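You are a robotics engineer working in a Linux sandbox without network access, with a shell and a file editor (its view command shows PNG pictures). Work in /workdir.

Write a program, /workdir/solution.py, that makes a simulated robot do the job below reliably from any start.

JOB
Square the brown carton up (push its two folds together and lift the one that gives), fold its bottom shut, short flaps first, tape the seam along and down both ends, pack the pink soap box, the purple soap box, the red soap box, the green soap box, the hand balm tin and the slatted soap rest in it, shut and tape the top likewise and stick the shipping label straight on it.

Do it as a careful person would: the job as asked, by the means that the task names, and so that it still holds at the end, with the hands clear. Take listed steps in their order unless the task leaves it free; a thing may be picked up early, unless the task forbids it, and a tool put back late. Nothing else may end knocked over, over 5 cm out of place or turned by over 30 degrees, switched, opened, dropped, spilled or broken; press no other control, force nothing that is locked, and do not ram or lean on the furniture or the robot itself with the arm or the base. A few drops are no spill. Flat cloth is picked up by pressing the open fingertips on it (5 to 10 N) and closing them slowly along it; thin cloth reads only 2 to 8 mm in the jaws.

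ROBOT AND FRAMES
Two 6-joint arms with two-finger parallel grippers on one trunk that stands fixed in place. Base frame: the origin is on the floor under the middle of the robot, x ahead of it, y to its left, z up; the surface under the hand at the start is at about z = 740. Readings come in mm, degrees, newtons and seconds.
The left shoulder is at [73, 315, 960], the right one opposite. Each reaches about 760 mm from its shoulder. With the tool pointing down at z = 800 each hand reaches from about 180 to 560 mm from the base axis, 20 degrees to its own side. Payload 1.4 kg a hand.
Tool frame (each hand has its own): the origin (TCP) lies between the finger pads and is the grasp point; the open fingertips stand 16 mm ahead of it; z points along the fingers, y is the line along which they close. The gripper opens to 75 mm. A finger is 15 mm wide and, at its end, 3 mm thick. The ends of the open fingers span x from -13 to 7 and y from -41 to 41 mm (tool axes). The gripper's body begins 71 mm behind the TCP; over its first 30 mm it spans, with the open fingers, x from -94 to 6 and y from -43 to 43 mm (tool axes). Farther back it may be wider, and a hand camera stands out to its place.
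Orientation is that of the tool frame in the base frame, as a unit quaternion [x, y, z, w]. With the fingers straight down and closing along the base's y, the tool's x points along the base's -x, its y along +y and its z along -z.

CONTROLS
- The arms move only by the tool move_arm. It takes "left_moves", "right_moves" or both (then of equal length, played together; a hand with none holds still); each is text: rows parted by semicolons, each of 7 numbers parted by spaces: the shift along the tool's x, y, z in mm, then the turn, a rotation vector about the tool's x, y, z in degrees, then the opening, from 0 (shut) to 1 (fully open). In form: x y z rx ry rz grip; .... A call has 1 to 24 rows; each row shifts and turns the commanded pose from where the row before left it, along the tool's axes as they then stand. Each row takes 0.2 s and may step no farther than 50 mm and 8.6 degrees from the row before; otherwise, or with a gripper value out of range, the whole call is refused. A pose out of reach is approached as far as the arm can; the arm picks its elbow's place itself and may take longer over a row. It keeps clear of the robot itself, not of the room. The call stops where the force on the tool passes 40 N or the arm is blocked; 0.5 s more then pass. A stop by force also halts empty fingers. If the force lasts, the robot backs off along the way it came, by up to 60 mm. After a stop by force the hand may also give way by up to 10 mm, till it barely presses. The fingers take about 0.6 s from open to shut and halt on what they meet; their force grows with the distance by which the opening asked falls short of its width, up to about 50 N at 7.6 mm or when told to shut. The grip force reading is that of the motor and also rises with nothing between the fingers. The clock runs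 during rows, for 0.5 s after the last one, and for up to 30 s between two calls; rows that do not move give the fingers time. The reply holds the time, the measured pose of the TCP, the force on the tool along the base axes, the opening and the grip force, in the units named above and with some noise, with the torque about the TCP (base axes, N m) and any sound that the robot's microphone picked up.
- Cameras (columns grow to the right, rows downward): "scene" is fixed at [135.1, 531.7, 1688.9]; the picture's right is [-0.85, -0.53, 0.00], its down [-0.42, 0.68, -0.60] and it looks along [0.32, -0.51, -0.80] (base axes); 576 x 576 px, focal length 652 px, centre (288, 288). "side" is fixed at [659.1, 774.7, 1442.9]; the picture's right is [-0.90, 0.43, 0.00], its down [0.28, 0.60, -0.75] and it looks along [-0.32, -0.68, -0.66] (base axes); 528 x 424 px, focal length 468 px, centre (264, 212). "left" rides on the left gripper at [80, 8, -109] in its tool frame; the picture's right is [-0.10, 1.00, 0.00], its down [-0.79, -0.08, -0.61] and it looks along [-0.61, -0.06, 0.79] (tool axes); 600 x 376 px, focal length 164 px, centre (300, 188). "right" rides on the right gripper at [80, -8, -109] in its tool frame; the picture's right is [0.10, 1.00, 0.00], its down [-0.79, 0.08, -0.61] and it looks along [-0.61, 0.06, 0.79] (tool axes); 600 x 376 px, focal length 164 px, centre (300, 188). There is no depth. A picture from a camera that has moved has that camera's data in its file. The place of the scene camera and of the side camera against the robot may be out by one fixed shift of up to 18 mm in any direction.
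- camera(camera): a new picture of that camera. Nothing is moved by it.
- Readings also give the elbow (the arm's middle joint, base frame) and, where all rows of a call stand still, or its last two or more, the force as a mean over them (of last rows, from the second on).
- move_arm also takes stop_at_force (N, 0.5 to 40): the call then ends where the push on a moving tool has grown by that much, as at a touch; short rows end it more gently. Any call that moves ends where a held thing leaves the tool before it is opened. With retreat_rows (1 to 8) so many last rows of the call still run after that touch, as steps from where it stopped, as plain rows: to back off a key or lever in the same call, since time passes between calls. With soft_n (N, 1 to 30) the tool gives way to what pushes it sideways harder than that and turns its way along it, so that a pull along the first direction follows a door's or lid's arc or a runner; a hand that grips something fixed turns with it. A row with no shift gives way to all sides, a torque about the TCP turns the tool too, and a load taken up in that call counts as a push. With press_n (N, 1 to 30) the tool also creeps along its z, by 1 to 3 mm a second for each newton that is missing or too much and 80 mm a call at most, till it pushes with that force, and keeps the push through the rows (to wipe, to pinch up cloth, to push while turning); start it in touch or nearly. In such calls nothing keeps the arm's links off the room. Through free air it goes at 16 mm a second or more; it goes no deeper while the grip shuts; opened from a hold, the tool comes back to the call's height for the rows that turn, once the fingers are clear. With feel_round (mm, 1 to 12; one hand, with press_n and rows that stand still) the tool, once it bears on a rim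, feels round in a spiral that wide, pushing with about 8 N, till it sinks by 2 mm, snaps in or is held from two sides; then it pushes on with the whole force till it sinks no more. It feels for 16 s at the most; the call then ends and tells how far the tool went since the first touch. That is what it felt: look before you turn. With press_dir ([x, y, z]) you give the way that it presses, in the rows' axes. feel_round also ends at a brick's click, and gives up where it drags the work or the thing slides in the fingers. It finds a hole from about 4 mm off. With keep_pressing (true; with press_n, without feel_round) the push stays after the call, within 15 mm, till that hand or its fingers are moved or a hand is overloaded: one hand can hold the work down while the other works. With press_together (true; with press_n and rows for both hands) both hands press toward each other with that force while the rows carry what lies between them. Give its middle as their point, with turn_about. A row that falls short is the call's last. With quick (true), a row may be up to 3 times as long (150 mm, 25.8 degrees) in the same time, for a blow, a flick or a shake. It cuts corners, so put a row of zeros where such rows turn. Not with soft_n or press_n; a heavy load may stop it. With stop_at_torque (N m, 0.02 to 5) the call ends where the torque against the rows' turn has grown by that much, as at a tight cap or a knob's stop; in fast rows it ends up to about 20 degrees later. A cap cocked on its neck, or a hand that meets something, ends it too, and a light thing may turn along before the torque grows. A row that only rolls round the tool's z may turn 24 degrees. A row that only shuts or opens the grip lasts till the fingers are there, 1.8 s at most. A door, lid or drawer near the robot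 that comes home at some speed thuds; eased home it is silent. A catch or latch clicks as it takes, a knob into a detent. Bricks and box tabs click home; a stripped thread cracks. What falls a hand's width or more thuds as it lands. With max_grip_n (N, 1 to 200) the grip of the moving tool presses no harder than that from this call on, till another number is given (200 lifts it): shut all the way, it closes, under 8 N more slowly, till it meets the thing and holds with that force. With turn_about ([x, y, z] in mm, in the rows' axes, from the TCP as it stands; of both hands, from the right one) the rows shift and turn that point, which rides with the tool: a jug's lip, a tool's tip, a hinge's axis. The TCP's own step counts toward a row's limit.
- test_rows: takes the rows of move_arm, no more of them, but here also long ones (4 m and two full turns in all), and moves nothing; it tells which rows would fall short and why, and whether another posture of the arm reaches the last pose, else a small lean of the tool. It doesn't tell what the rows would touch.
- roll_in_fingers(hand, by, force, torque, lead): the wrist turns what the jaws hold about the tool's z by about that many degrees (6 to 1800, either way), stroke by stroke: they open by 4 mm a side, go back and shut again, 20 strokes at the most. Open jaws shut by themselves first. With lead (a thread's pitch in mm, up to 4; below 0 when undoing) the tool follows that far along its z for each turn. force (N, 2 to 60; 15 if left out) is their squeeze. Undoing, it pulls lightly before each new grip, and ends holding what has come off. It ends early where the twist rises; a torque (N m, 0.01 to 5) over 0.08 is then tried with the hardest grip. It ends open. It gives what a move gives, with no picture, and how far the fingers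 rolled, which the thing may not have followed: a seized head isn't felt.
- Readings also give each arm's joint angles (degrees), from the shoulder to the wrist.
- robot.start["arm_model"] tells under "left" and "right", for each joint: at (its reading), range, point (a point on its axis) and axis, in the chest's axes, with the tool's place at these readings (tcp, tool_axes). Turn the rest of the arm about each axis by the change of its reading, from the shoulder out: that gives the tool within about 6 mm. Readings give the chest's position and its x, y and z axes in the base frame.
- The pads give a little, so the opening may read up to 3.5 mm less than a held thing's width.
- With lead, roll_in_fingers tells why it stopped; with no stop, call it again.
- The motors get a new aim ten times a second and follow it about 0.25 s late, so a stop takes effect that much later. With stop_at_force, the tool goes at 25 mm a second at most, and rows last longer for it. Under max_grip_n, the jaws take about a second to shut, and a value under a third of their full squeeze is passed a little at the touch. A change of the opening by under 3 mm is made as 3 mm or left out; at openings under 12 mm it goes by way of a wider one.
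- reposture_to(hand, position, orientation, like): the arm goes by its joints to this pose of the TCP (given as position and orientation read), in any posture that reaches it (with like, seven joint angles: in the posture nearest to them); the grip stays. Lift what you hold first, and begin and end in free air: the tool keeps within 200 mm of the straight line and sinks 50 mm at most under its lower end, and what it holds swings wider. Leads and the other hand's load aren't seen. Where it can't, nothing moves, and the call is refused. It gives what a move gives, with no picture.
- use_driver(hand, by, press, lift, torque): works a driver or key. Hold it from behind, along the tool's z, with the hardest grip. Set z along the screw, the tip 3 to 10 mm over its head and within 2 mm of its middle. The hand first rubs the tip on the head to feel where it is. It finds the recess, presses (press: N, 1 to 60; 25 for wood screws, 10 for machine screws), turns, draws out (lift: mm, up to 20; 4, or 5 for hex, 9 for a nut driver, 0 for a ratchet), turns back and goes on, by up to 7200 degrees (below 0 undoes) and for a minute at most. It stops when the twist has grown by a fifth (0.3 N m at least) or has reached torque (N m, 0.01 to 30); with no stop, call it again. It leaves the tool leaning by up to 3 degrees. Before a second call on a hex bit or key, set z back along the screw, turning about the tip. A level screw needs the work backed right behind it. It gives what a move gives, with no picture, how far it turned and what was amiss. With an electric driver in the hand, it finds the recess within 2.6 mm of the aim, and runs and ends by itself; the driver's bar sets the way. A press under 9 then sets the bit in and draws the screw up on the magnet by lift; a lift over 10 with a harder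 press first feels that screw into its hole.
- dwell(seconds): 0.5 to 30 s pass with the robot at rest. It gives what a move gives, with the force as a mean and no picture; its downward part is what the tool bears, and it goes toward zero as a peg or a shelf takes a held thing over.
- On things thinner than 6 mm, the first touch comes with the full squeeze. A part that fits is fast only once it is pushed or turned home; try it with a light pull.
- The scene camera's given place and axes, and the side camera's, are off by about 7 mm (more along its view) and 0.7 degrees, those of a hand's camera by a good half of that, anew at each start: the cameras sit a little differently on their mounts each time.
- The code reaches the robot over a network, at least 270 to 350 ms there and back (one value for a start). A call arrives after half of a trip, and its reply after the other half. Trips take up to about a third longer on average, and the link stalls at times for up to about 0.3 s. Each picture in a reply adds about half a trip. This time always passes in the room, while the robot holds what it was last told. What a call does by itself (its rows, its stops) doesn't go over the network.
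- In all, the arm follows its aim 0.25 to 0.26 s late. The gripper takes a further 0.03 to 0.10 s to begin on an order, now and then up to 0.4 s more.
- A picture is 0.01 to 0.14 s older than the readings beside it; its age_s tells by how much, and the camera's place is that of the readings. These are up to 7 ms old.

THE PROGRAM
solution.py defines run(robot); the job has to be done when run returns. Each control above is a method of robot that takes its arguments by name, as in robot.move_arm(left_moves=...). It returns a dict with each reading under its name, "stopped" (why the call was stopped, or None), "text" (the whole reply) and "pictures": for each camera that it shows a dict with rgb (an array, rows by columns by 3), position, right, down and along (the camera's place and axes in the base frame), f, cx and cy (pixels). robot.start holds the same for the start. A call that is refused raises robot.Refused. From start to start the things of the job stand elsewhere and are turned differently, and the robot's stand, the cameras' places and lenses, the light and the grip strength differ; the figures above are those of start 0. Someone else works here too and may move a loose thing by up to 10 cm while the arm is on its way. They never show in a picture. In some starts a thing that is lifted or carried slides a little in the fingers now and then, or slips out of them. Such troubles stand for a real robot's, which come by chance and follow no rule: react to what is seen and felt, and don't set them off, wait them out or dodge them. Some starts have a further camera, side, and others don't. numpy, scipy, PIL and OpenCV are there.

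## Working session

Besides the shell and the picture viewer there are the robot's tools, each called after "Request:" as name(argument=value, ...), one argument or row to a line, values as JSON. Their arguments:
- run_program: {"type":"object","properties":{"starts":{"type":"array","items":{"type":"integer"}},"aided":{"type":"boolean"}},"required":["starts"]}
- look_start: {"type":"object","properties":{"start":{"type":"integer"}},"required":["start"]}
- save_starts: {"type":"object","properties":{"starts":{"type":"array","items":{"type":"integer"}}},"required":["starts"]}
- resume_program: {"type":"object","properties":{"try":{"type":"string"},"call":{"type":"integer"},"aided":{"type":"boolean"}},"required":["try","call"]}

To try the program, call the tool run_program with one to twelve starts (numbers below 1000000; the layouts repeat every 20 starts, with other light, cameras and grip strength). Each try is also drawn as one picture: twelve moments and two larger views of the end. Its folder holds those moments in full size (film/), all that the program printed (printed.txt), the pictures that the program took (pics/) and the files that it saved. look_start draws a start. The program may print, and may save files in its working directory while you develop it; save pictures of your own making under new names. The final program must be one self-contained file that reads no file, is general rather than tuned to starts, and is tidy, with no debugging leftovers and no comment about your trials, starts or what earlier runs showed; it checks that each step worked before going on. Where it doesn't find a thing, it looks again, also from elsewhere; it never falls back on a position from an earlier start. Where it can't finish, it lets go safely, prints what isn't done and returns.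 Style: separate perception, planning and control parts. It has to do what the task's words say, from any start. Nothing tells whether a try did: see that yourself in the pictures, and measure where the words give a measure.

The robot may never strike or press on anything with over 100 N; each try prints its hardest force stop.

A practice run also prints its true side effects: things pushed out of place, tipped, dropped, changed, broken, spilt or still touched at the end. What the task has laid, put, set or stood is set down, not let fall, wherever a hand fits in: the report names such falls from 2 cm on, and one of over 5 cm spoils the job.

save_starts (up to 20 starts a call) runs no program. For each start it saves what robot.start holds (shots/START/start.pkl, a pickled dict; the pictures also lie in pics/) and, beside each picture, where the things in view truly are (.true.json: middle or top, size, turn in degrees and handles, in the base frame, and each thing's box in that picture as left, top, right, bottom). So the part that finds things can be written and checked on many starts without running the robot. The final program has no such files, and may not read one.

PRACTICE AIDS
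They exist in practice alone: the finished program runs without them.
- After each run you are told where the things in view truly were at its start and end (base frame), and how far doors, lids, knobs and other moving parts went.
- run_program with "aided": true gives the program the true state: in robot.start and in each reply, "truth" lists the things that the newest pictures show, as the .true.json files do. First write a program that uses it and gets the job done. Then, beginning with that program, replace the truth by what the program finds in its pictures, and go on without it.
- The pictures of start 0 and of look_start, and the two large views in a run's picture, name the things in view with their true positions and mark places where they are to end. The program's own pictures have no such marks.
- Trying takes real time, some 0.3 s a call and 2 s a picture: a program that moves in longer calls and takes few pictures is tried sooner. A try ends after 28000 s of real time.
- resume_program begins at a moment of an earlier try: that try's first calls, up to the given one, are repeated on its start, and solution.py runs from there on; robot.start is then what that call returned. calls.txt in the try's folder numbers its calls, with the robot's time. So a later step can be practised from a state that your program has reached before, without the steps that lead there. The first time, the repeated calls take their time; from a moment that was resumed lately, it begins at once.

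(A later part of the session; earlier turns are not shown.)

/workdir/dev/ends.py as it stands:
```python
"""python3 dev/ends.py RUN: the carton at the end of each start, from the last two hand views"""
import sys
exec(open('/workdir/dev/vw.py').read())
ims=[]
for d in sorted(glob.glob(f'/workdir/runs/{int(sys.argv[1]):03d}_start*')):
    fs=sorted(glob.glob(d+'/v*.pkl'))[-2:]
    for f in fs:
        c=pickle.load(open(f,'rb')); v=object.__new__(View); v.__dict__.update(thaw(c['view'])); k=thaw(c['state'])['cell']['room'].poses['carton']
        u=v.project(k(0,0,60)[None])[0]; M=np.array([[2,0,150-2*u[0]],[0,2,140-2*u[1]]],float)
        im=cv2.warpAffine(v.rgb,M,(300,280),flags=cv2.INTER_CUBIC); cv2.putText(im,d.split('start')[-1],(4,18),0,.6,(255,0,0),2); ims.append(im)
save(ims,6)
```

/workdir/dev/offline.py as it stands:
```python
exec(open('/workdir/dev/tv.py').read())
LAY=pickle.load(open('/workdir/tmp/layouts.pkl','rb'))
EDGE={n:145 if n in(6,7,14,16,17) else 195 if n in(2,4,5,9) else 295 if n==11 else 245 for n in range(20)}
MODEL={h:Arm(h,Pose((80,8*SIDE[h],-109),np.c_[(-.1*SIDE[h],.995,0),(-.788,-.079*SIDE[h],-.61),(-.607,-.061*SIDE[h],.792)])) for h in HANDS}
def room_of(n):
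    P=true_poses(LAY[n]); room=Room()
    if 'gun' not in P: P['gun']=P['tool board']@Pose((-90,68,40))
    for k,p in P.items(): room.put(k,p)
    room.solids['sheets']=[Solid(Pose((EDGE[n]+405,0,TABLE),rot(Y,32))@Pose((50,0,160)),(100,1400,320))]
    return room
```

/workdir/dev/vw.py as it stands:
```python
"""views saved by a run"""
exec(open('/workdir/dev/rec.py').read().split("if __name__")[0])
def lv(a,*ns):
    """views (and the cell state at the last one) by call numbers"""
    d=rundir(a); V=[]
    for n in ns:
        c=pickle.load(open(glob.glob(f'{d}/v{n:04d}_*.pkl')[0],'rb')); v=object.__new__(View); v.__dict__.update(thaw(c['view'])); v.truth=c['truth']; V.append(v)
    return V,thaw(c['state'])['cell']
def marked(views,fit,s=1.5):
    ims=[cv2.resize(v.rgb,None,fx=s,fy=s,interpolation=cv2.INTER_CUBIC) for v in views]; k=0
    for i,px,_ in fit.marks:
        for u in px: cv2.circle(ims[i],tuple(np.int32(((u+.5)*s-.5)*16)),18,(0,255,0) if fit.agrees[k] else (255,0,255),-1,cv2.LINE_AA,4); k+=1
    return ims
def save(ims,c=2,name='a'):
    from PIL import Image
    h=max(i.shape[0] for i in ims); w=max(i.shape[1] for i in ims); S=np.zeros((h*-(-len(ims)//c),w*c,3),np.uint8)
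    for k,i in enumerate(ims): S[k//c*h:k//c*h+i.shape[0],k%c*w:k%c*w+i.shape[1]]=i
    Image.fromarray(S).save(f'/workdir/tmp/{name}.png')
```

```bash
cd /workdir && cat src/i_cell.py src/m_run.py; cat dev/routes.py
```

```text
# --------------------------------------------------------------------------------------
# Control: moving and looking
# --------------------------------------------------------------------------------------
SURE, LIKELY, POSSIBLE = 0.55, 0.45, 0.3  # how much of an outline agrees with the pictures


def bears_out(pose, sure, expected, enough):
    """Whether a finding is sure, or else is good enough for a thing that lies where it was expected."""
    return sure >= SURE or (sure >= enough and apart(pose, expected) < 10)


class Cell:
    """The robot at its bench, with what it knows of the things there."""

    def __init__(self, robot):
        self.arms, self.room = Arms(robot), Room()
        self.plan = Planner(self.arms.model, self.room)
        self.grey = dict.fromkeys(HANDS)
        self.carton = self.gun_home = None
        self.shear = None  # how far the carton is open, as long as it may be lying
        self.carton_may_be = []  # other attitudes that the present step may leave the carton in
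        self.sought = None  # the loose thing that a hand last went for
        self.holds = dict.fromkeys(HANDS)  # for each hand: the thing's name, and the tool's pose in its frame
        self.gripped = dict.fromkeys(HANDS, 0.0)  # and how wide the thing was in the fingers

    def load(self, hand):
        """Balls in the tool frame that cover what a hand holds."""
        if not self.holds[hand]:
            return ()
        name, hold = self.holds[hand]
        return placed(hold.inv(), load_balls(name))

    def balls(self, hand):
        return np.vstack([self.arms.balls(hand), placed(self.arms.pose(hand), self.load(hand))])

    def travel(self, hand, goal, opening=None):
        """Takes a hand to goal through free air."""
        arms, held = self.arms, self.load(hand)
        name, hold = self.holds[hand] or (None, None)

        def aim(pose):
            return with_gun(pose @ hold.inv(), hold) if name == "gun" else pose

        way, short = route(arms.model[hand], arms.pose(hand), goal, max(arms.width(hand), opening or 0),
                           self.room.obstacles(), self.balls(other(hand)), held)
        if short: log(f"   route {hand} short {short:.0f}")  #DEV
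        log_tight(self, hand, goal, opening, held)  #DEV
        if short > 20:
            raise Trouble(f"no free way for the {hand} hand")
        pace = {"step": 32, "turn": 6.5} if len(held) else {"step": 48, "turn": 8.5}
        arms.go(hand, [aim(pose) for pose in way], opening, **pace)
        if apart(arms.pose(hand), goal, 100) > 14:
            log(f"   astray {hand} {apart(arms.pose(hand), goal, 100):.0f}")  #DEV
            arms.take_for_aim(hand, aim(arms.pose(hand)))
            arms.go(hand, aim(goal))

    def park(self, *hands):
        for hand in hands:
            if apart(self.arms.pose(hand), parked(hand)) > 20:
                self.travel(hand, parked(hand))

    def view(self, hand):
        arms = self.arms
        in_the_way = np.vstack([arms.balls(other(hand)), placed(arms.pose(hand), self.load(hand))])
        view = View(arms.picture(hand), arms.model[hand], arms.width(hand), in_the_way, self.grey[hand])
        self.grey[hand] = view.grey
        keep_view(view)  #DEV
        return view

    def look(self, target, hands=HANDS, distance=340.0, elevation=50.0, bearing=45.0):
        for hand in hands:
            self.travel(hand, self.plan.look_pose(hand, target, distance, elevation, self.balls(other(hand)), bearing), 0)
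        return [self.view(hand) for hand in hands]

    def look_for(self, what, target, finder, hands=HANDS, distance=340.0, elevation=50.0):
        """Looks till finder(views, span) is sure: first near the target, then farther round and from elsewhere."""
        for span, farther, higher, bearing in ((NEARBY, 0, 0, 45), (135, 30, 20, 20), (180, 70, -10, 70)):
            views = self.look(target, hands, distance + farther, elevation + higher, bearing)
            if finder(views, span) or finder(views, span + 90):
                return views
        raise Trouble(f"the {what} can't be found")

    def confirm(self, name, finder, hands):
        """Looks from where the hands are whether a thing still stands where it was seen."""
        before, views = self.room.poses[name], [self.view(hand) for hand in hands]
        if not (finder(views, NEARBY, LIKELY) or finder(views, 135) or finder(views, NEARBY, POSSIBLE)):
            raise Trouble(f"the {name} isn't where it was")
        if apart(self.room.poses[name], before) > 18:
            self.sought = None
            raise Trouble(f"the {name} has been moved")
        return views

    def touch(self, hand, beyond):
        """Moves toward beyond till the hand touches something. Gives its pose there."""
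        self.arms.go(hand, beyond, stop_at_force=4)
        return self.arms.pose(hand)

    def pinch(self, hand, what, least, most, force=200):
        width = self.arms.grip(hand, 0, max_grip_n=force)
        if not least <= width <= most:
            raise Trouble(f"the {what} isn't in the fingers")
        return width

    def finder(self, name, strayed=False):
        """The finder for a thing of fixed shape. It keeps what it is sure of."""
        def note(views, span, enough=SURE):
            guess = self.room.poses[name]
            if name in GOODS:
                pose, sure = (find_strayed if strayed else find_item)(views, self.room, name, guess, span)
            else:
                pose, sure = (find_gun if name == "gun" else find_level)(views, self.room, name, guess, span)
            log(f"   {name} {fp(pose)} z{pose.p[2]-TABLE:.0f} up{pose.R[2,2]:.0f} sure {sure:.2f}", true_error(name, pose))  #DEV
            found = bears_out(pose, sure, guess, enough)
            if found and (strayed or sure >= SURE):
                self.room.put(name, pose)
            return found

        return note

    def look_for_thing(self, name, enough=SURE):
        hand = "left" if name in GOODS else "right"
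        self.park(other(hand))
        finder = functools.partial(self.finder(name, strayed=True), enough=enough)
        self.look_for(name, self.room.poses[name].p, finder, [hand], 230, 65)

    def hold(self, hand, name, hold):
        self.holds[hand], self.gripped[hand] = (name, hold), self.arms.width(hand)
        self.room.remove(name)

    def has_lost(self, hand):
        """Whether what a hand held has slipped out of it."""
        told = f"({hand} hand): the held thing left the tool" in (self.arms.reading["stopped"] or "")
        return bool(self.holds[hand]) and (told or self.arms.width(hand) < self.gripped[hand] - 6)

    def release(self, hand, opening, place):
        """Opens the fingers on what they hold, which then lies at place."""
        name, _ = self.holds[hand]
        self.arms.grip(hand, opening)
        self.holds[hand] = None
        self.room.put(name, place)

    def note_carton(self, views, span, enough=SURE, standing=(), shears=()):
        """Keeps what fits best: one of the standing cartons, or the lying one opened to about one of the angles."""
        before, others, found = self.room.poses["carton"], self.room.without("table", "carton"), []
        for guess in standing:
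            carton, sure = find_standing(views, guess, span, others)
            log(f"   standing {type(guess).__name__[6:]} {fp(carton.place)} flaps {np.round(carton.flaps)} sh {carton.shear:.1f} sure {sure:.2f}")  #DEV
            found.append((sure, carton.place, functools.partial(self.set_standing, carton)))
        if shears:
            place, shear, sure = find_lying(views, before, shears, span, others)
            log(f"   lying {fp(place)} shear {shear:.0f} sure {sure:.2f}")  #DEV
            found.append((sure, place, functools.partial(self.set_lying, place, shear)))
        sure, place, keep = max(found, key=lambda result: result[0])
        if sure >= SURE:
            keep()
        truth(self, None)  #DEV
        return bears_out(place, sure, before, enough)

    def note_lying(self, views, span, enough=SURE):
        return self.note_carton(views, span, enough, shears=(self.shear,))

    def set_lying(self, place, shear):
        self.carton, self.shear = None, shear
        self.room.put("carton", place, lying_carton(place, shear))

    def note_standing(self, views, span, enough=SURE):
        return self.note_carton(views, span, enough, standing=[self.carton])

    def set_standing(self, carton):
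        self.carton = carton
        self.room.put("carton", carton.place, carton.solids())
        for name, place in carton.contents.items():
            self.room.put(name, carton.place @ place)

    def look_at_carton(self, *or_else):
        """Looks at the standing carton, which is as it was last set, or else like one of the others."""
        finder = functools.partial(self.note_carton, standing=[self.carton, *or_else])
        return self.look_for("carton", self.carton.place(0, 0, self.carton.middle + 30), finder)

    def look_at_flaps(self):
        self.look_at_carton()
        return self.carton.flaps# --------------------------------------------------------------------------------------
# Control: getting over troubles, and the job as a whole
# --------------------------------------------------------------------------------------
STEPS = [survey, square_up, stand_up, overbend_short_flaps, fold_over_short_flaps, turn_to_tape, fold_long_flaps,
         fetch_gun, tape_seam, turn_on_end, turn_top_up, move_to_fold, find_goods, *map(packing, GOODS),
         hold_and_fold_over, turn_to_tape, fold_long_flaps, tape_seam, return_gun, turn_to_label, stick_label]
TRIES = 5


def back_off(cell, hand):
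    """Opens an empty hand, or one on the carton, and draws it back."""
    arms = cell.arms
    if apart(arms.pose(hand), parked(hand)) > 20 and cell.room.obstacles().gap(arms.balls(hand)) < 45:
        arms.grip(hand, max(arms.width(hand), 25))
        with contextlib.suppress(Trouble):
            arms.go(hand, (arms.pose(hand) @ Pose(-65 * Z)).shifted(25 * Z), step=20)


def note_loss(cell, hand):
    """Expects what has slipped out of a hand to lie under the last stretch of its way."""
    name, hold = cell.holds[hand]
    taken, lost = cell.room.poses[name], cell.arms.pose(hand) @ hold.inv()
    print(f"The {name} slipped out of the fingers.")
    cell.release(hand, 30, taken.shifted((lost.p - taken.p) * (0.6, 0.6, 0)))
    if name == "label":
        cell.room.remove(name)


def free_hands(cell):
    """Takes the hands away from the work, and sets down what they hold, save the label.
    The gun goes first, while the left hand may still hold the carton against the pull of the tape."""
    for hand in [hand for hand in HANDS if cell.has_lost(hand)]:
        note_loss(cell, hand)
    if cell.holds["right"] and cell.holds["right"][0] == "gun":
        lay_gun(cell, cell.room.poses["gun"])
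    for hand in HANDS:
        if not cell.holds[hand]:
            back_off(cell, hand)
    if cell.holds["left"]:
        cell.arms.go("left", cell.arms.pose("left").shifted(40 * Z), step=20)
        set_aside(cell)
    cell.park(*HANDS)


def clear_up(cell):
    """Leaves the bench in order when the job can't be finished."""
    free_hands(cell)
    if cell.holds["right"]:
        back = cell.room.poses["feeder"].shifted(5 * Z) @ cell.holds["right"][1]
        cell.travel("right", back.shifted(70 * Z))
        cell.arms.go("right", back, step=10)
        cell.release("right", 20, cell.room.poses["feeder"])
        cell.arms.go("right", back @ Pose(-60 * Z), step=10)
    if cell.gun_home:
        return_gun(cell)
    cell.park("right")


def find_carton_anew(cell):
    """Finds the carton in whatever state a failed step has left it."""
    def note(views, span):
        guesses = cell.carton.variants() if cell.carton else []
        return cell.note_carton(views, span, standing=guesses + cell.carton_may_be,
                                shears=(FLAT_SHEAR, 20, 40, 65, 88) if cell.shear else ())

    cell.look_for("carton", cell.room.poses["carton"](0, 0, 80), note, distance=380)


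def do(cell, step):
    """Does a step. Where it goes wrong, frees the hands, finds the things anew and tries again."""
    cell.carton_may_be, cell.sought = [], None
    for attempt in range(TRIES):
        try:
            if attempt:
                free_hands(cell)
                if cell.sought:
                    cell.look_for_thing(cell.sought)
                if step is not survey:
                    find_carton_anew(cell)
            step(cell)
            return True
        except Exception as trouble:
            print(f"{title(step)}: {trouble}")
            log_trouble(cell, trouble)  #DEV
    return False


def title(step):
    return step.__name__.replace("_", " ")


def run(robot):
    cell, undone = Cell(robot), []
    for step in STEPS:
        if undone not in ([], [return_gun]) or not do(cell, step):
            undone.append(step)
    if undone:
            clear_up(cell)
        print("Not done:", ", ".join(map(title, undone)))
    else:
        print("The carton is packed, taped and labelled.")

"""python3 dev/routes.py LAYOUTS: routes that stray far from the direct joint way, and drooping-gun gaps"""
exec(open('/workdir/dev/dryrun.py').read().split("if __name__")[0])
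_route=route
def route(arm,start,goal,opening,obstacles,other_arm,held=(),**k):
    t=time.time(); way,short=_route(arm,start,goal,opening,obstacles,other_arm,held,**k)
    q0,q1=arm.joints(start),arm.joints(goal); Q=np.array([arm.joints(p) for p in way])
    over=np.maximum(Q-np.maximum(q0,q1),np.minimum(q0,q1)-Q).max(0); cell=sys._getframe(1).f_locals['self']; txt=''
    if len(held) and cell.holds['right'] and cell.holds['right'][0]=='gun':
        hold=cell.holds['right'][1]; F=Solids(cell.room.solids['feeder']); g=[]
        for d in (25,45):
            g.append(min(F.gap(placed((p@hold.inv()).turned(rot(Y,d*max(0,(p@hold.inv()).R[2,2])),hold.p),GUN_BALLS)) for p in way))
        if min(g)<10: txt=f'feeder gap drooped {np.round(g)}'
    if over.max()>22 or short or txt: print('  ',arm.hand,*[sys._getframe(i).f_code.co_name for i in (2,3,4)],'over',over.round(),'top',round(max(p.p[2] for p in way)),'minx',round(min(p.p[0] for p in way)),f'short {short:.0f} {time.time()-t:.1f}s',txt)
    return way,short
for n in sys.argv[1:]: dry(int(n))
```

```bash
cd /workdir && cat src/c_things.py src/b_arm.py | head -330; python3 dev/routes.py 0 10 11 12 16 19
```

```text
# --------------------------------------------------------------------------------------
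# The things of the job
# --------------------------------------------------------------------------------------
TABLE = 740.0
SHEET_LEAN = 32.0


class Solid:
    """A box, or a drum round its z axis. stuff says how it looks; without stuff it only hides and hinders."""

    def __init__(self, pose, size, stuff=None, drum=False):
        self.pose, self.size, self.stuff, self.drum = pose, np.array(size, float), stuff, drum


class Solids:
    """Several solids, stacked for quick questions."""

    def __init__(self, solids):
        self.R = np.array([s.pose.R for s in solids])
        self.p = np.array([s.pose.p for s in solids])
        self.half = np.array([s.size for s in solids]) / 2
        self.drums = np.array([s.drum for s in solids])

    def gaps(self, balls):
        """The distance from each ball to the nearest solid."""
        local = np.abs((balls[None, :, :3] - self.p[:, None]) @ self.R)
        local[self.drums, :, :2] = np.linalg.norm(local[self.drums, :, :2], axis=2, keepdims=True) * (1, 0)
        beyond = local - self.half[:, None]
        distance = np.linalg.norm(np.maximum(beyond, 0), axis=2) + np.minimum(beyond.max(axis=2), 0)
        return (distance - balls[:, 3]).min(axis=0)

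    def gap(self, balls):
        return self.gaps(balls).min()

    def hits(self, origin, rays):
        """How far along each ray (in ray lengths) each solid is met."""
        start = (origin - self.p)[:, None] @ self.R
        ahead = rays[None] @ self.R + 1e-9
        a, b = (-self.half[:, None] - start) / ahead, (self.half[:, None] - start) / ahead
        if self.drums.any():
            s, d, radius = start[self.drums, :, :2], ahead[self.drums, :, :2], self.half[self.drums, :1]
            middle = -(s * d).sum(axis=2) / (d * d).sum(axis=2)
            chord = np.sqrt(np.maximum(middle ** 2 - ((s * s).sum(axis=2) - radius ** 2) / (d * d).sum(axis=2), 0))
            a[self.drums, :, 0], b[self.drums, :, 0] = middle - chord, middle + chord
        near, far = np.minimum(a, b).max(axis=2), np.maximum(a, b).min(axis=2)
        return np.where((near < far) & (near > 0), near, np.inf)


class Room:
    """What stands where: the solids and the pose of each thing, by name."""

    def __init__(self):
        self.poses = {}
        self.solids = {"table": [Solid(Pose((500, 0, TABLE - 50)), (1400, 2400, 100))],
                       "robot": [Solid(Pose((20, 0, 804)), (292, 880, 124)), Solid(Pose((0, 0, 1200)), (60, 60, 700))]
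                       + [Solid(Pose(arm_base(hand) - 60 * Z), (110, 110, 120), drum=True) for hand in HANDS]}

    def put(self, name, pose, solids=None):
        self.poses[name] = pose
        self.solids[name] = SHAPES[name](pose) if solids is None else solids

    def remove(self, name):
        self.solids.pop(name, None)

    def without(self, *names):
        return [solid for name, solids in self.solids.items() if name not in names for solid in solids]

    def floor_under(self, point, but):
        """The height of the top of what lies under a point of the bench, within a hand's width."""
        above = vec(*point[:2], TABLE + 100)
        return above[2] - Solids(self.without(but, "robot")).hits(above, -Z[None]).min()

    def obstacles(self, *but):
        return Solids(self.without(*but))


# The carton's own frame lies in the middle of the squared tube: x across the seam, y along it, z through it.
CARD = 3.5
HALF_WIDTH, HALF_LENGTH, FLAP = 81.7, 111.7, 80.0  # to the middle of the card
LONG_HINGE, SHORT_HINGE = 50.5, 46.5
NEAR, FAR, RIGHT, LEFT = range(4)  # the long flaps at -x and +x, the short ones at -y and +y
OPEN, SHUT = (0, 0, 0, 0), (90, 90, 90, 90)
ON_FLAPS, ON_BOTTOM = LONG_HINGE + FLAP + 0.5, LONG_HINGE + CARD / 2  # height of the middle as it stands
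FLAT_SHEAR = 2.0
FOLD_LEFT, FOLD_RIGHT = 110.0, -270.0  # of the flat carton, from the middle of the wall that lies lowest


def carton_solids(middle, upper=OPEN, lower=OPEN, shear=90.0):
    across = vec(sin(shear), -cos(shear), 0) * (HALF_WIDTH - CARD / 2)
    first = -X * (HALF_WIDTH - CARD / 2)
    along = Y * (HALF_LENGTH - CARD / 2)
    walls = ((first, 180), (first + 2 * across, 0), (first + across - along, shear + 180), (first + across + along, shear))
    solids = []
    for i, (centre, facing) in enumerate(walls):
        length, hinge = (2 * HALF_LENGTH, LONG_HINGE) if i < 2 else (2 * HALF_WIDTH, SHORT_HINGE)
        wall = middle @ upright(centre, facing) @ Pose(X * CARD / 2)
        solids.append(Solid(wall, (CARD, length, 2 * hinge), "card"))
        for end, angle in ((1, upper[i]), (-1, lower[i])):
            flap = wall @ Pose(end * hinge * Z, rot(Y, -end * angle)) @ Pose(end * FLAP / 2 * Z)
            solids.append(Solid(flap, (CARD, length - 9, FLAP), "card"))
    return solids


def lying_carton(place, shear=FLAT_SHEAR):
    """The carton on a long wall, an open end toward the robot; place is under the middle of that wall."""
    return carton_solids(place @ Pose(Z * (HALF_WIDTH + CARD / 2), np.c_[Z, Y, -X]), shear=shear)


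class Carton:
    """The standing carton: its place on the table, whether it stands on open flaps, how its upper flaps lie
    and whether they are taped, the angle between its walls, and where in it the goods lie."""

    def __init__(self, place, on_flaps, flaps=OPEN):
        self.place, self.on_flaps, self.flaps, self.shear = place, on_flaps, tuple(flaps), 90.0
        self.taped, self.contents = False, {}
        self.middle = ON_FLAPS if on_flaps else ON_BOTTOM
        self.long_hinge, self.short_hinge = self.middle + LONG_HINGE, self.middle + SHORT_HINGE
        self.top = self.long_hinge + CARD / 2
        self.ends = (HALF_LENGTH + CARD / 2,) * 2  # how far it reaches toward -y and +y
        self.hangs_from = (78, 132)  # y and z of a spot on its long walls from which it hangs rolled a quarter turn

    def at(self, place=None, flaps=None, shear=None):
        carton = copy.copy(self)
        carton.place, carton.shear = place or self.place, shear or self.shear
        carton.flaps = self.flaps if flaps is None else tuple(flaps)
        return carton

    def flap(self, which, angle):
        """An upper flap's frame: origin in the middle of its crease, x out of its outer face, z toward its edge."""
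        out, height = (HALF_WIDTH, self.long_hinge) if which in (NEAR, FAR) else (HALF_LENGTH, self.short_hinge)
        return self.place @ upright(height * Z, (180, 0, -90, 90)[which]) @ Pose(out * X, rot(Y, -angle))

    def variants(self):
        """The ways in which a step that was broken off may have left the flaps."""
        states = [SHUT] if self.taped else [self.flaps, OPEN, (0, 0, 50, 50), (0, 0, 92, 92), (0, 31, 88, 88),
                                            (18, 31, 88, 88), (52, 52, 88, 88), SHUT]
        return [self.at(flaps=flaps) for flaps in states]

    def holds(self, name, pose):
        """Whether one of the goods lies within the walls, and low enough for the flaps to shut."""
        spot, height = footing(name, pose)
        return all(np.abs(self.place.inv().apply(spot(0, 0, height))) < (HALF_WIDTH, HALF_LENGTH, self.short_hinge + 2))

    def attitude(self):
        return Pose(Z * self.middle)

    def solids(self):
        middle = self.place @ self.attitude() @ Pose(Y * HALF_WIDTH * cos(self.shear))
        return carton_solids(middle, self.flaps, OPEN if self.on_flaps else SHUT, self.shear)


class CartonOnEnd(Carton):
    """The carton halfway turned over: on an end wall, its open flaps pointing along y."""

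    def __init__(self, place):
        super().__init__(place, on_flaps=False)
        self.middle, self.ends, self.hangs_from = self.ends[0], (ON_BOTTOM, ON_FLAPS), (LONG_HINGE - 8, HALF_LENGTH + 9)

    def variants(self):
        return [self]

    def attitude(self):
        return Pose(Z * self.middle, rot(X, -90) @ rot(Z, 90 - self.shear))


def resting(size, stuff):
    return lambda place: [Solid(place @ Pose(Z * size[2] / 2), size, stuff)]


# The gun's frame: origin in the handle, x toward the head, z along the roller's axle (up where it lies).
BOARD = 11.0
GUN_HALF, GUN_WEIGHT, GUN_MASS_CENTRE = 29.0, 4.8, vec(124, 10, 0)
ROLL, ROLL_RADIUS = vec(130, 25.5, 0), 53.0
ROLLER, ROLLER_RADIUS = vec(232, -31.5, 0), 14.0
HANDLE_WIDTH, TAPE_WIDTH = 24.0, 48.0


def gun_solids(gun):
    return [Solid(gun @ Pose((6.5, 0, 0)), (125, HANDLE_WIDTH, 26), "red"),
            Solid(gun @ Pose(ROLL), (2 * ROLL_RADIUS, 2 * ROLL_RADIUS, 52), "tape", drum=True),
            Solid(gun @ Pose(ROLL + 26 * Z), (74, 74, 3), "red", drum=True),
            Solid(gun @ Pose((215, -24, 0)), (62, 44, 56))]


def hanging_gun_solids(gun):
    """The gun as it shows from the front: its handle, its roll, and the tape that runs from there to the roller."""
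    return gun_solids(gun)[:2] + [Solid(gun @ Pose((198.5, 5.5, 0), rot(Z, -64)), (96, 1, TAPE_WIDTH), "tape"),
                                  Solid(gun @ Pose(ROLLER), (26, 22, TAPE_WIDTH), "tape")]


# The label's frame: origin in its middle, x along it, into the feeder.
LABEL_SIZE, FEEDER_HEIGHT = vec(114, 76, 0.3), 75.0


def label_solids(label):
    return [Solid(label, LABEL_SIZE, "white")]


def feeder_solids(label):
    return label_solids(label) + [Solid(label @ Pose((30, 0, -FEEDER_HEIGHT / 2 - 0.5)), (110, 120, FEEDER_HEIGHT), "dark")]


# The goods, in the order of packing. Each one's frame lies under its middle, with x along it.
SOAP, TIN, REST, SLAT_PITCH = (82, 54, 31), (49, 49, 24), (90, 52, 19), 16.0
GOODS = {"pink soap box": SOAP, "purple soap box": SOAP, "red soap box": SOAP, "green soap box": SOAP,
         "hand balm tin": TIN, "slatted soap rest": REST}


def attitudes(name):
    """One of the goods lying flat, on a side and on an end, seen from the spot under its middle."""
    length, width, height = GOODS[name]
    return [Pose(), Pose((0, -height / 2, width / 2), rot(X, -90)),
            Pose((0, -height / 2, length / 2), rot(X, -90) @ rot(Z, 90))]


def on_edge(pose):
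    return pose.R[2, 2] < 0.7


def footing(name, pose):
    """The spot under the middle of one of the goods, with y the way in which the fingers take it, and its height."""
    height = np.abs(pose.R[2]) @ GOODS[name]
    across = pose.R[:, 2 if on_edge(pose) else 1]
    return upright(pose(0, 0, GOODS[name][2] / 2) - height / 2 * Z, heading(across) - 90), height


def tin_solids(place, white=47.0):
    return [Solid(place @ Pose(Z * (TIN[2] - 1)), (white, white, 1), "white", drum=True),
            Solid(place @ Pose(Z * (TIN[2] / 2 - 1)), (white + 2, white + 2, TIN[2] - 2), drum=True)]


def rest_solids(place):
    return ([Solid(place @ Pose((x * SLAT_PITCH, 0, REST[2] - 0.5)), (10, REST[1], 1), "slats") for x in np.arange(-2.5, 3)]
            + [Solid(place @ Pose(8 * Z), (88, 50, 16))])


def guises(name):
    """The shapes in which one of the goods may show. The tin's rim mirrors what is round it, and isn't always white."""
    return [SHAPES[name]] + [functools.partial(tin_solids, white=40.0)] * ("tin" in name)


def wall_solids(board):
    """The wall that stands beyond the tool board, with more room left at its door, where the elbow swings."""
    return [Solid(Pose((x, board.p[1] - out - 200, 1100)), (800, 400, 1000)) for x, out in ((550, 250), (-250, 200))]


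SHAPES = {name: resting(SOAP, name.split()[0]) for name in GOODS if "box" in name}
SHAPES.update({"hand balm tin": tin_solids, "slatted soap rest": rest_solids, "carton": lying_carton,
               "goods board": resting((330, 170, BOARD), "wood"), "tool board": resting((320, 250, BOARD), "wood"),
               "gun": gun_solids, "feeder": feeder_solids, "label": label_solids})


# --------------------------------------------------------------------------------------
# The arms' build
# --------------------------------------------------------------------------------------
SHOULDER_OUT, UPPER_ARM, FOREARM, FOREARM_RISE, WRIST_LINK = 20.0, 264.0, 245.0, 60.0, 74.0
STRAIGHT, STRETCHED = 516.3, 510.0  # shoulder to wrist: a straight elbow may flip over, so it is never asked for
TCP_FROM_WRIST = vec(44, 0, 166)
HAND_MASS_CENTRE = vec(-40, 0, -100)
FINGERTIP = 16.0
FULL_OPENING = 75.0
# azimuth, shoulder, elbow, wrist pitch, wrist swing, roll
JOINT_LOW = vec(-140, -88, 30, -86, -88, -118)
JOINT_HIGH = vec(140, 118, 175, 86, 88, 118)
JOINT_STIFFNESS = vec(300, 300, 300, 15, 14, 11)  # N m per radian
WRIST_SAG = vec(0, 0, 0, 0.0037, 0.0037, 0)  # degrees per mm of the hand's lever
TOOL_AT_ZERO = np.array([[0, 0, 1], [0, 1, 0], [-1, 0, 0]], float)


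def other(hand):
    return HANDS[1 - HANDS.index(hand)]


def arm_base(hand):
    return vec(60, 300 * SIDE[hand], 960)


def joints_for(hand, pose, longer=0.0, longest=STRAIGHT):
    """The joint angles that give this tool pose, or come nearest to it with the wrist no farther out than longest."""
    wrist = pose.apply(-TCP_FROM_WRIST) - arm_base(hand)
    azimuth = heading(wrist)
    R = rot(Z, -azimuth) @ pose.R
    swing = np.degrees(np.arcsin(max(-1, min(1, R[1, 2]))))
    pitch = heading((R[0, 2], -R[2, 2]))
    out = math.hypot(*wrist[:2]) - SHOULDER_OUT - longer - WRIST_LINK * cos(pitch)
    up = wrist[2] + WRIST_LINK * sin(pitch)
    fore, span = math.hypot(FOREARM, FOREARM_RISE), max(40, min(longest, math.hypot(out, up)))
    rise = heading((out, up))
    upper = rise + math.degrees(math.acos(min(1, (UPPER_ARM ** 2 + span ** 2 - fore ** 2) / (2 * UPPER_ARM * span))))
    lower = heading((span * cos(rise) - UPPER_ARM * cos(upper), span * sin(rise) - UPPER_ARM * sin(upper)))
    lower -= heading((FOREARM, FOREARM_RISE))
    roll = heading(((rot(Y, pitch) @ rot(Z, swing) @ TOOL_AT_ZERO).T @ R)[:, 0])
    return vec(azimuth, 90 - upper, upper - lower, pitch + lower, swing, roll)


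def arm_chain(hand, q, longer=0.0):
    """The tool pose, and a point and the direction of each joint's axis."""
    p, R = arm_base(hand), np.eye(3)
    links = (((0, 0, 0), Z, q[0]), ((SHOULDER_OUT + longer, 0, 0), Y, q[1] - 90), ((UPPER_ARM, 0, 0), Y, q[2]),
             ((FOREARM, 0, FOREARM_RISE), Y, q[3]), ((WRIST_LINK, 0, 0), Z, q[4]), ((0, 0, 0), X, q[5]))
    points, axes = np.empty((2, 6, 3))
    for i, (offset, axis, angle) in enumerate(links):
        p, R = p + R @ offset, R @ rot(axis, angle)
        points[i], axes[i] = p, R @ axis
    R = R @ TOOL_AT_ZERO
    return Pose(p + R @ TCP_FROM_WRIST, R), points, axes


def joint_torques(points, axes, force, at):
    """The torque (N mm) that a force at a point puts on each joint."""
    return ((at - points) @ cross_matrix(force) * axes).sum(axis=1)


class Arm:
    """An arm as it truly stands. Its readings are off by small errors that calibration finds:
    six joint offsets, the tool's shift in a middling pose, the base's tilt, the length, the camera's mount."""

    SPREAD = vec(0.3, 0.4, 0.4, 2.2, 2.2, 2.8, 2.5, 2.5, 5, 0.3, 0.3, 1, 3.5, 3.5, 8, 0.3, 0.3, 0.3)

    def __init__(self, hand, given_mount, errors=None):
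        self.hand, self.given_mount = hand, given_mount
        self.errors = np.zeros(len(self.SPREAD)) if errors is None else errors
        side = SIDE[hand]
        usual = vec(0, 0.45, 0, 0, 0, 0, 0.5, -1.5 * side, -3.8, 0.2 * side, -0.5, -2.5, 0, 0, 0, 0, 0, 0)
        self.offsets, shift, tilt, (self.longer,), mount = np.split(usual + self.errors, (6, 9, 11, 12))
        self.mount = given_mount @ Pose(mount[:3], from_rotvec(mount[3:]))
        middling = Pose((380, 300 * side, 850), DOWN)
        drift = arm_chain(hand, joints_for(hand, middling) + self.offsets)[0].p - middling.p
        self.stand = Pose(shift - drift).turned(from_rotvec((*tilt, 0)), arm_base(hand))
        self.unstand = self.stand.inv()
   right bring_gun lay_gun run_tape over [12. 42.  0.  0. 14.  0.] top 1172 minx 106 short 0 0.3s 
   left carry move_to_fold dry over [ 0. 34.  1. 22.  0. 11.] top 1229 minx 297 short 0 0.1s 
   left pick_up take_for_packing pack over [ 9.  2.  0. 54.  0.  0.] top 1182 minx 353 short 0 0.1s 
   right bring_gun lay_gun run_tape over [ 0. 14. 33. 52.  5. 25.] top 1589 minx 204 short 0 0.4s 
0 | fold_long_f m-0 g99 a27 | fetch_gun m-0 g9to a36 | tape_seam m-0 g2to a20 | tape_seam m10 g1to a18 | 507s
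   left tumble stand_up dry over [ 1. 28.  0. 21.  0.  0.] top 1276 minx 169 short 0 0.3s 
   right bring_gun lay_gun run_tape over [ 5. 51. 22. 32. 24.  0.] top 1487 minx 202 short 0 0.3s 
   left carry move_to_fold dry over [ 0. 34.  1. 22.  0. 11.] top 1229 minx 297 short 0 0.1s 
   left pick_up take_for_packing pack over [ 6. 29.  0.  0.  0.  7.] top 996 minx 337 short 0 0.1s 
10 | fold_long_f m-0 g99 a27 | fetch_gun m-0 g9to a50 | tape_seam m-0 g1to a20 | tape_seam m10 g1to a15 | 507s
   right tumble stand_up dry over [ 0. 53.  8.  9.  0.  0.] top 1144 minx 222 short 0 0.2s 
   right bring_gun lay_gun run_tape over [ 0. 37.  0. 16.  1. 10.] top 1369 minx 234 short 0 0.2s feeder gap drooped [-12.  18.]
   left carry move_to_fold dry over [ 0. 34.  1. 22.  0. 11.] top 1229 minx 297 short 0 0.1s 
   right bring_gun sight_gun run_tape over [0. 3. 0. 0. 0. 0.] top 1095 minx 446 short 0 0.0s feeder gap drooped [ 9. 77.]
   right peel_label stick_label dry over [ 0. 40.  0.  0.  0.  0.] top 1216 minx 488 short 0 0.1s 
11 | fold_long_f m-0 g99 a27 | fetch_gun m-0 g9to a38 | tape_seam m-0 g1to a20 | tape_seam m10 g1to a18 | return_gun m3 g9to a99 | 515s
   right bring_gun lay_gun run_tape over [ 0. 44.  4. 17.  2.  9.] top 1363 minx 209 short 0 0.3s 
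   left carry move_to_fold dry over [ 0. 34.  1. 22.  0. 11.] top 1229 minx 297 short 0 0.1s 
   right peel_label stick_label dry over [ 3. 29.  0.  0.  0.  0.] top 1040 minx 369 short 0 0.3s 
12 | fold_long_f m-0 g99 a27 | fetch_gun m-0 g9to a40 | tape_seam m-0 g1to a20 | tape_seam m10 g2to a18 | 515s
   right tumble stand_up dry over [ 0. 43.  0.  5.  0.  0.] top 1210 minx 196 short 0 0.3s 
   right bring_gun lay_gun run_tape over [ 6. 12. 25.  0. 13.  0.] top 1435 minx 124 short 0 0.3s 
   right bring_gun lay_gun run_tape over [ 0.  8. 36.  0. 10.  0.] top 1500 minx 214 short 0 0.4s 
   right peel_label stick_label dry over [ 0. 65.  0.  0.  1.  0.] top 1098 minx 274 short 0 0.2s 
16 | tape_seam m10 g2to a23 | tape_seam m10 g-4ro a19 | turn_to_lab m13 g49ro a4 | stick_label m10 g-3la a11 | 543s
   right tumble stand_up dry over [ 0. 31.  7. 11.  4.  0.] top 1298 minx 222 short 0 0.2s 
   right bring_gun lay_gun run_tape over [ 5. 51. 29. 32. 24.  0.] top 1475 minx 202 short 0 0.4s 
   left carry move_to_fold dry over [ 0. 34.  1. 22.  0. 11.] top 1229 minx 297 short 0 0.1s 
   right peel_label stick_label dry over [14. 56.  0.  0.  1.  0.] top 1212 minx 335 short 0 0.3s 
19 | fold_long_f m-0 g99 a27 | fetch_gun m-0 g9to a36 | tape_seam m-0 g1to a20 | tape_seam m10 g1to a18 | 518s
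```

```bash
cd /workdir && python3 dev/walls.py 93; cp tmp/a.png tmp/b.png; python3 dev/ends.py 93; cat dev/dryrun.py
```

```text
"""kinematic dry run on a layout: perfect arms, vision replaced by expectation. python3 dev/dryrun.py 3 16"""
exec(open('/workdir/dev/offline.py').read())
from dry import Fake
import glob
for _f in sorted(glob.glob('/workdir/src/[j-x]_*.py')): exec(open(_f).read().replace('raise Trouble(','Trouble(').replace('span < 340','True'))
import tools
TIGHT={}
def log_tight(cell,hand,goal,opening,held):
    for tag,P in (('from',cell.arms.pose(hand)),('to',goal)):
        B=np.vstack([arm_balls(hand,P,max(cell.arms.width(hand),opening or 0)),placed(P,held)])
        g,n=min((Solids(s).gap(B),n) for n,s in cell.room.solids.items() if s)
        if g<12: TIGHT.setdefault((tag,hand,n,sys._getframe(2).f_code.co_name,sys._getframe(3).f_code.co_name),[]).append(round(g))
def dry(n,verbose=False):
    global log,truth,keep_view,log_things,log_gun,log_label,true_error,find_thing,find_held_gun,tape_contrast
    log=print if verbose else (lambda *a:None); truth=keep_view=log_things=log_gun=log_label=true_error=lambda *a:None
    f=Fake(tools.load(n)); f.start['pictures']=tools.load(n)['pictures']; cell=Cell(f); r=room_of(n)
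    r.solids['sheets']=[Solid(Pose((EDGE[n]+(403 if n==16 else 440),0,TABLE),rot(Y,32))@Pose((50,0,160)),(100,1400,320))]
    r.solids['wall']=wall_solids(r.poses['tool board']); cell.room.poses.update(r.poses); cell.room.solids.update(r.solids); C=r.poses['carton']; cell.set_lying(upright(C.p,wrap(C.yaw,180)),2)
    find_held_gun=lambda v,g,*a:(g,1); tape_contrast=lambda *a:np.ones(3); cell.view=lambda h:None; cell.note_lying=cell.note_standing=lambda *a:1; cell.look_for=lambda *a,**k:0; cell.finder=lambda *a,**k:(lambda *a:1); find_thing=lambda *a:1; cell.gun_home=r.poses['gun']; cell.pinch=lambda h,w,a,b,**k:cell.arms.grip(h,(a+b)/2)
    if 'dry_patch' in globals(): dry_patch(cell)
    cell.arms.go('left',parked('left')); cell.arms.go('right',parked('right')); out=[]
    for step in STEPS[1:]:
        f.trace=[]; t0=time.time(); n0=f.r['time_s']
        log('==',step.__name__); keep={k:r.poses[k] for k in GOODS}; step(cell); [cell.room.put(k,v) for k,v in keep.items() if step is find_goods]; O={k:Solids(v) for k,v in cell.room.solids.items() if k not in('carton','table','gun','goods') and v and k not in GOODS}; m=99; g=(99,''); gg=99
        for t in f.trace[::2]:
            P={h:cell.arms.model[h].true(Pose(t[h+'_position'],Rotation.from_quat(t[h+'_orientation']).as_matrix())) for h in HANDS}
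            B={h:arm_balls(h,P[h],t[h+'_gripper_width']) for h in HANDS}; gg=min(gg,ball_gap(*B.values()))
            if verbose:
                for h in HANDS:
                    if cell.arms.model[h].margin(P[h])<3: print('  LOW',t['time_s'],h,P[h].p,cell.arms.model[h].joints(P[h]))
            for h in HANDS: m=min(m,cell.arms.model[h].margin(P[h])); g=min(g,*[(o.gap(B[h]),k) for k,o in O.items()])
        if verbose or m<4 or g[0]<(5 if g[1] in('goods board','tool board') else 8) and step is not stick_label or gg<15: out.append(f"{step.__name__[:11]} m{m:.0f} g{g[0]:.0f}{g[1][:2]} a{gg:.0f}")
    print(n,*out,f"{f.r['time_s']:.0f}s",sep=' | ')
if __name__=='__main__':
    if os.path.exists('/workdir/dev/drypatch.py'): exec(open('/workdir/dev/drypatch.py').read())
    for n in sys.argv[1:]:
        if n!='-v': dry(int(n),'-v' in sys.argv)

    for k,v in TIGHT.items(): print(*k,len(v),min(v),max(v))
```

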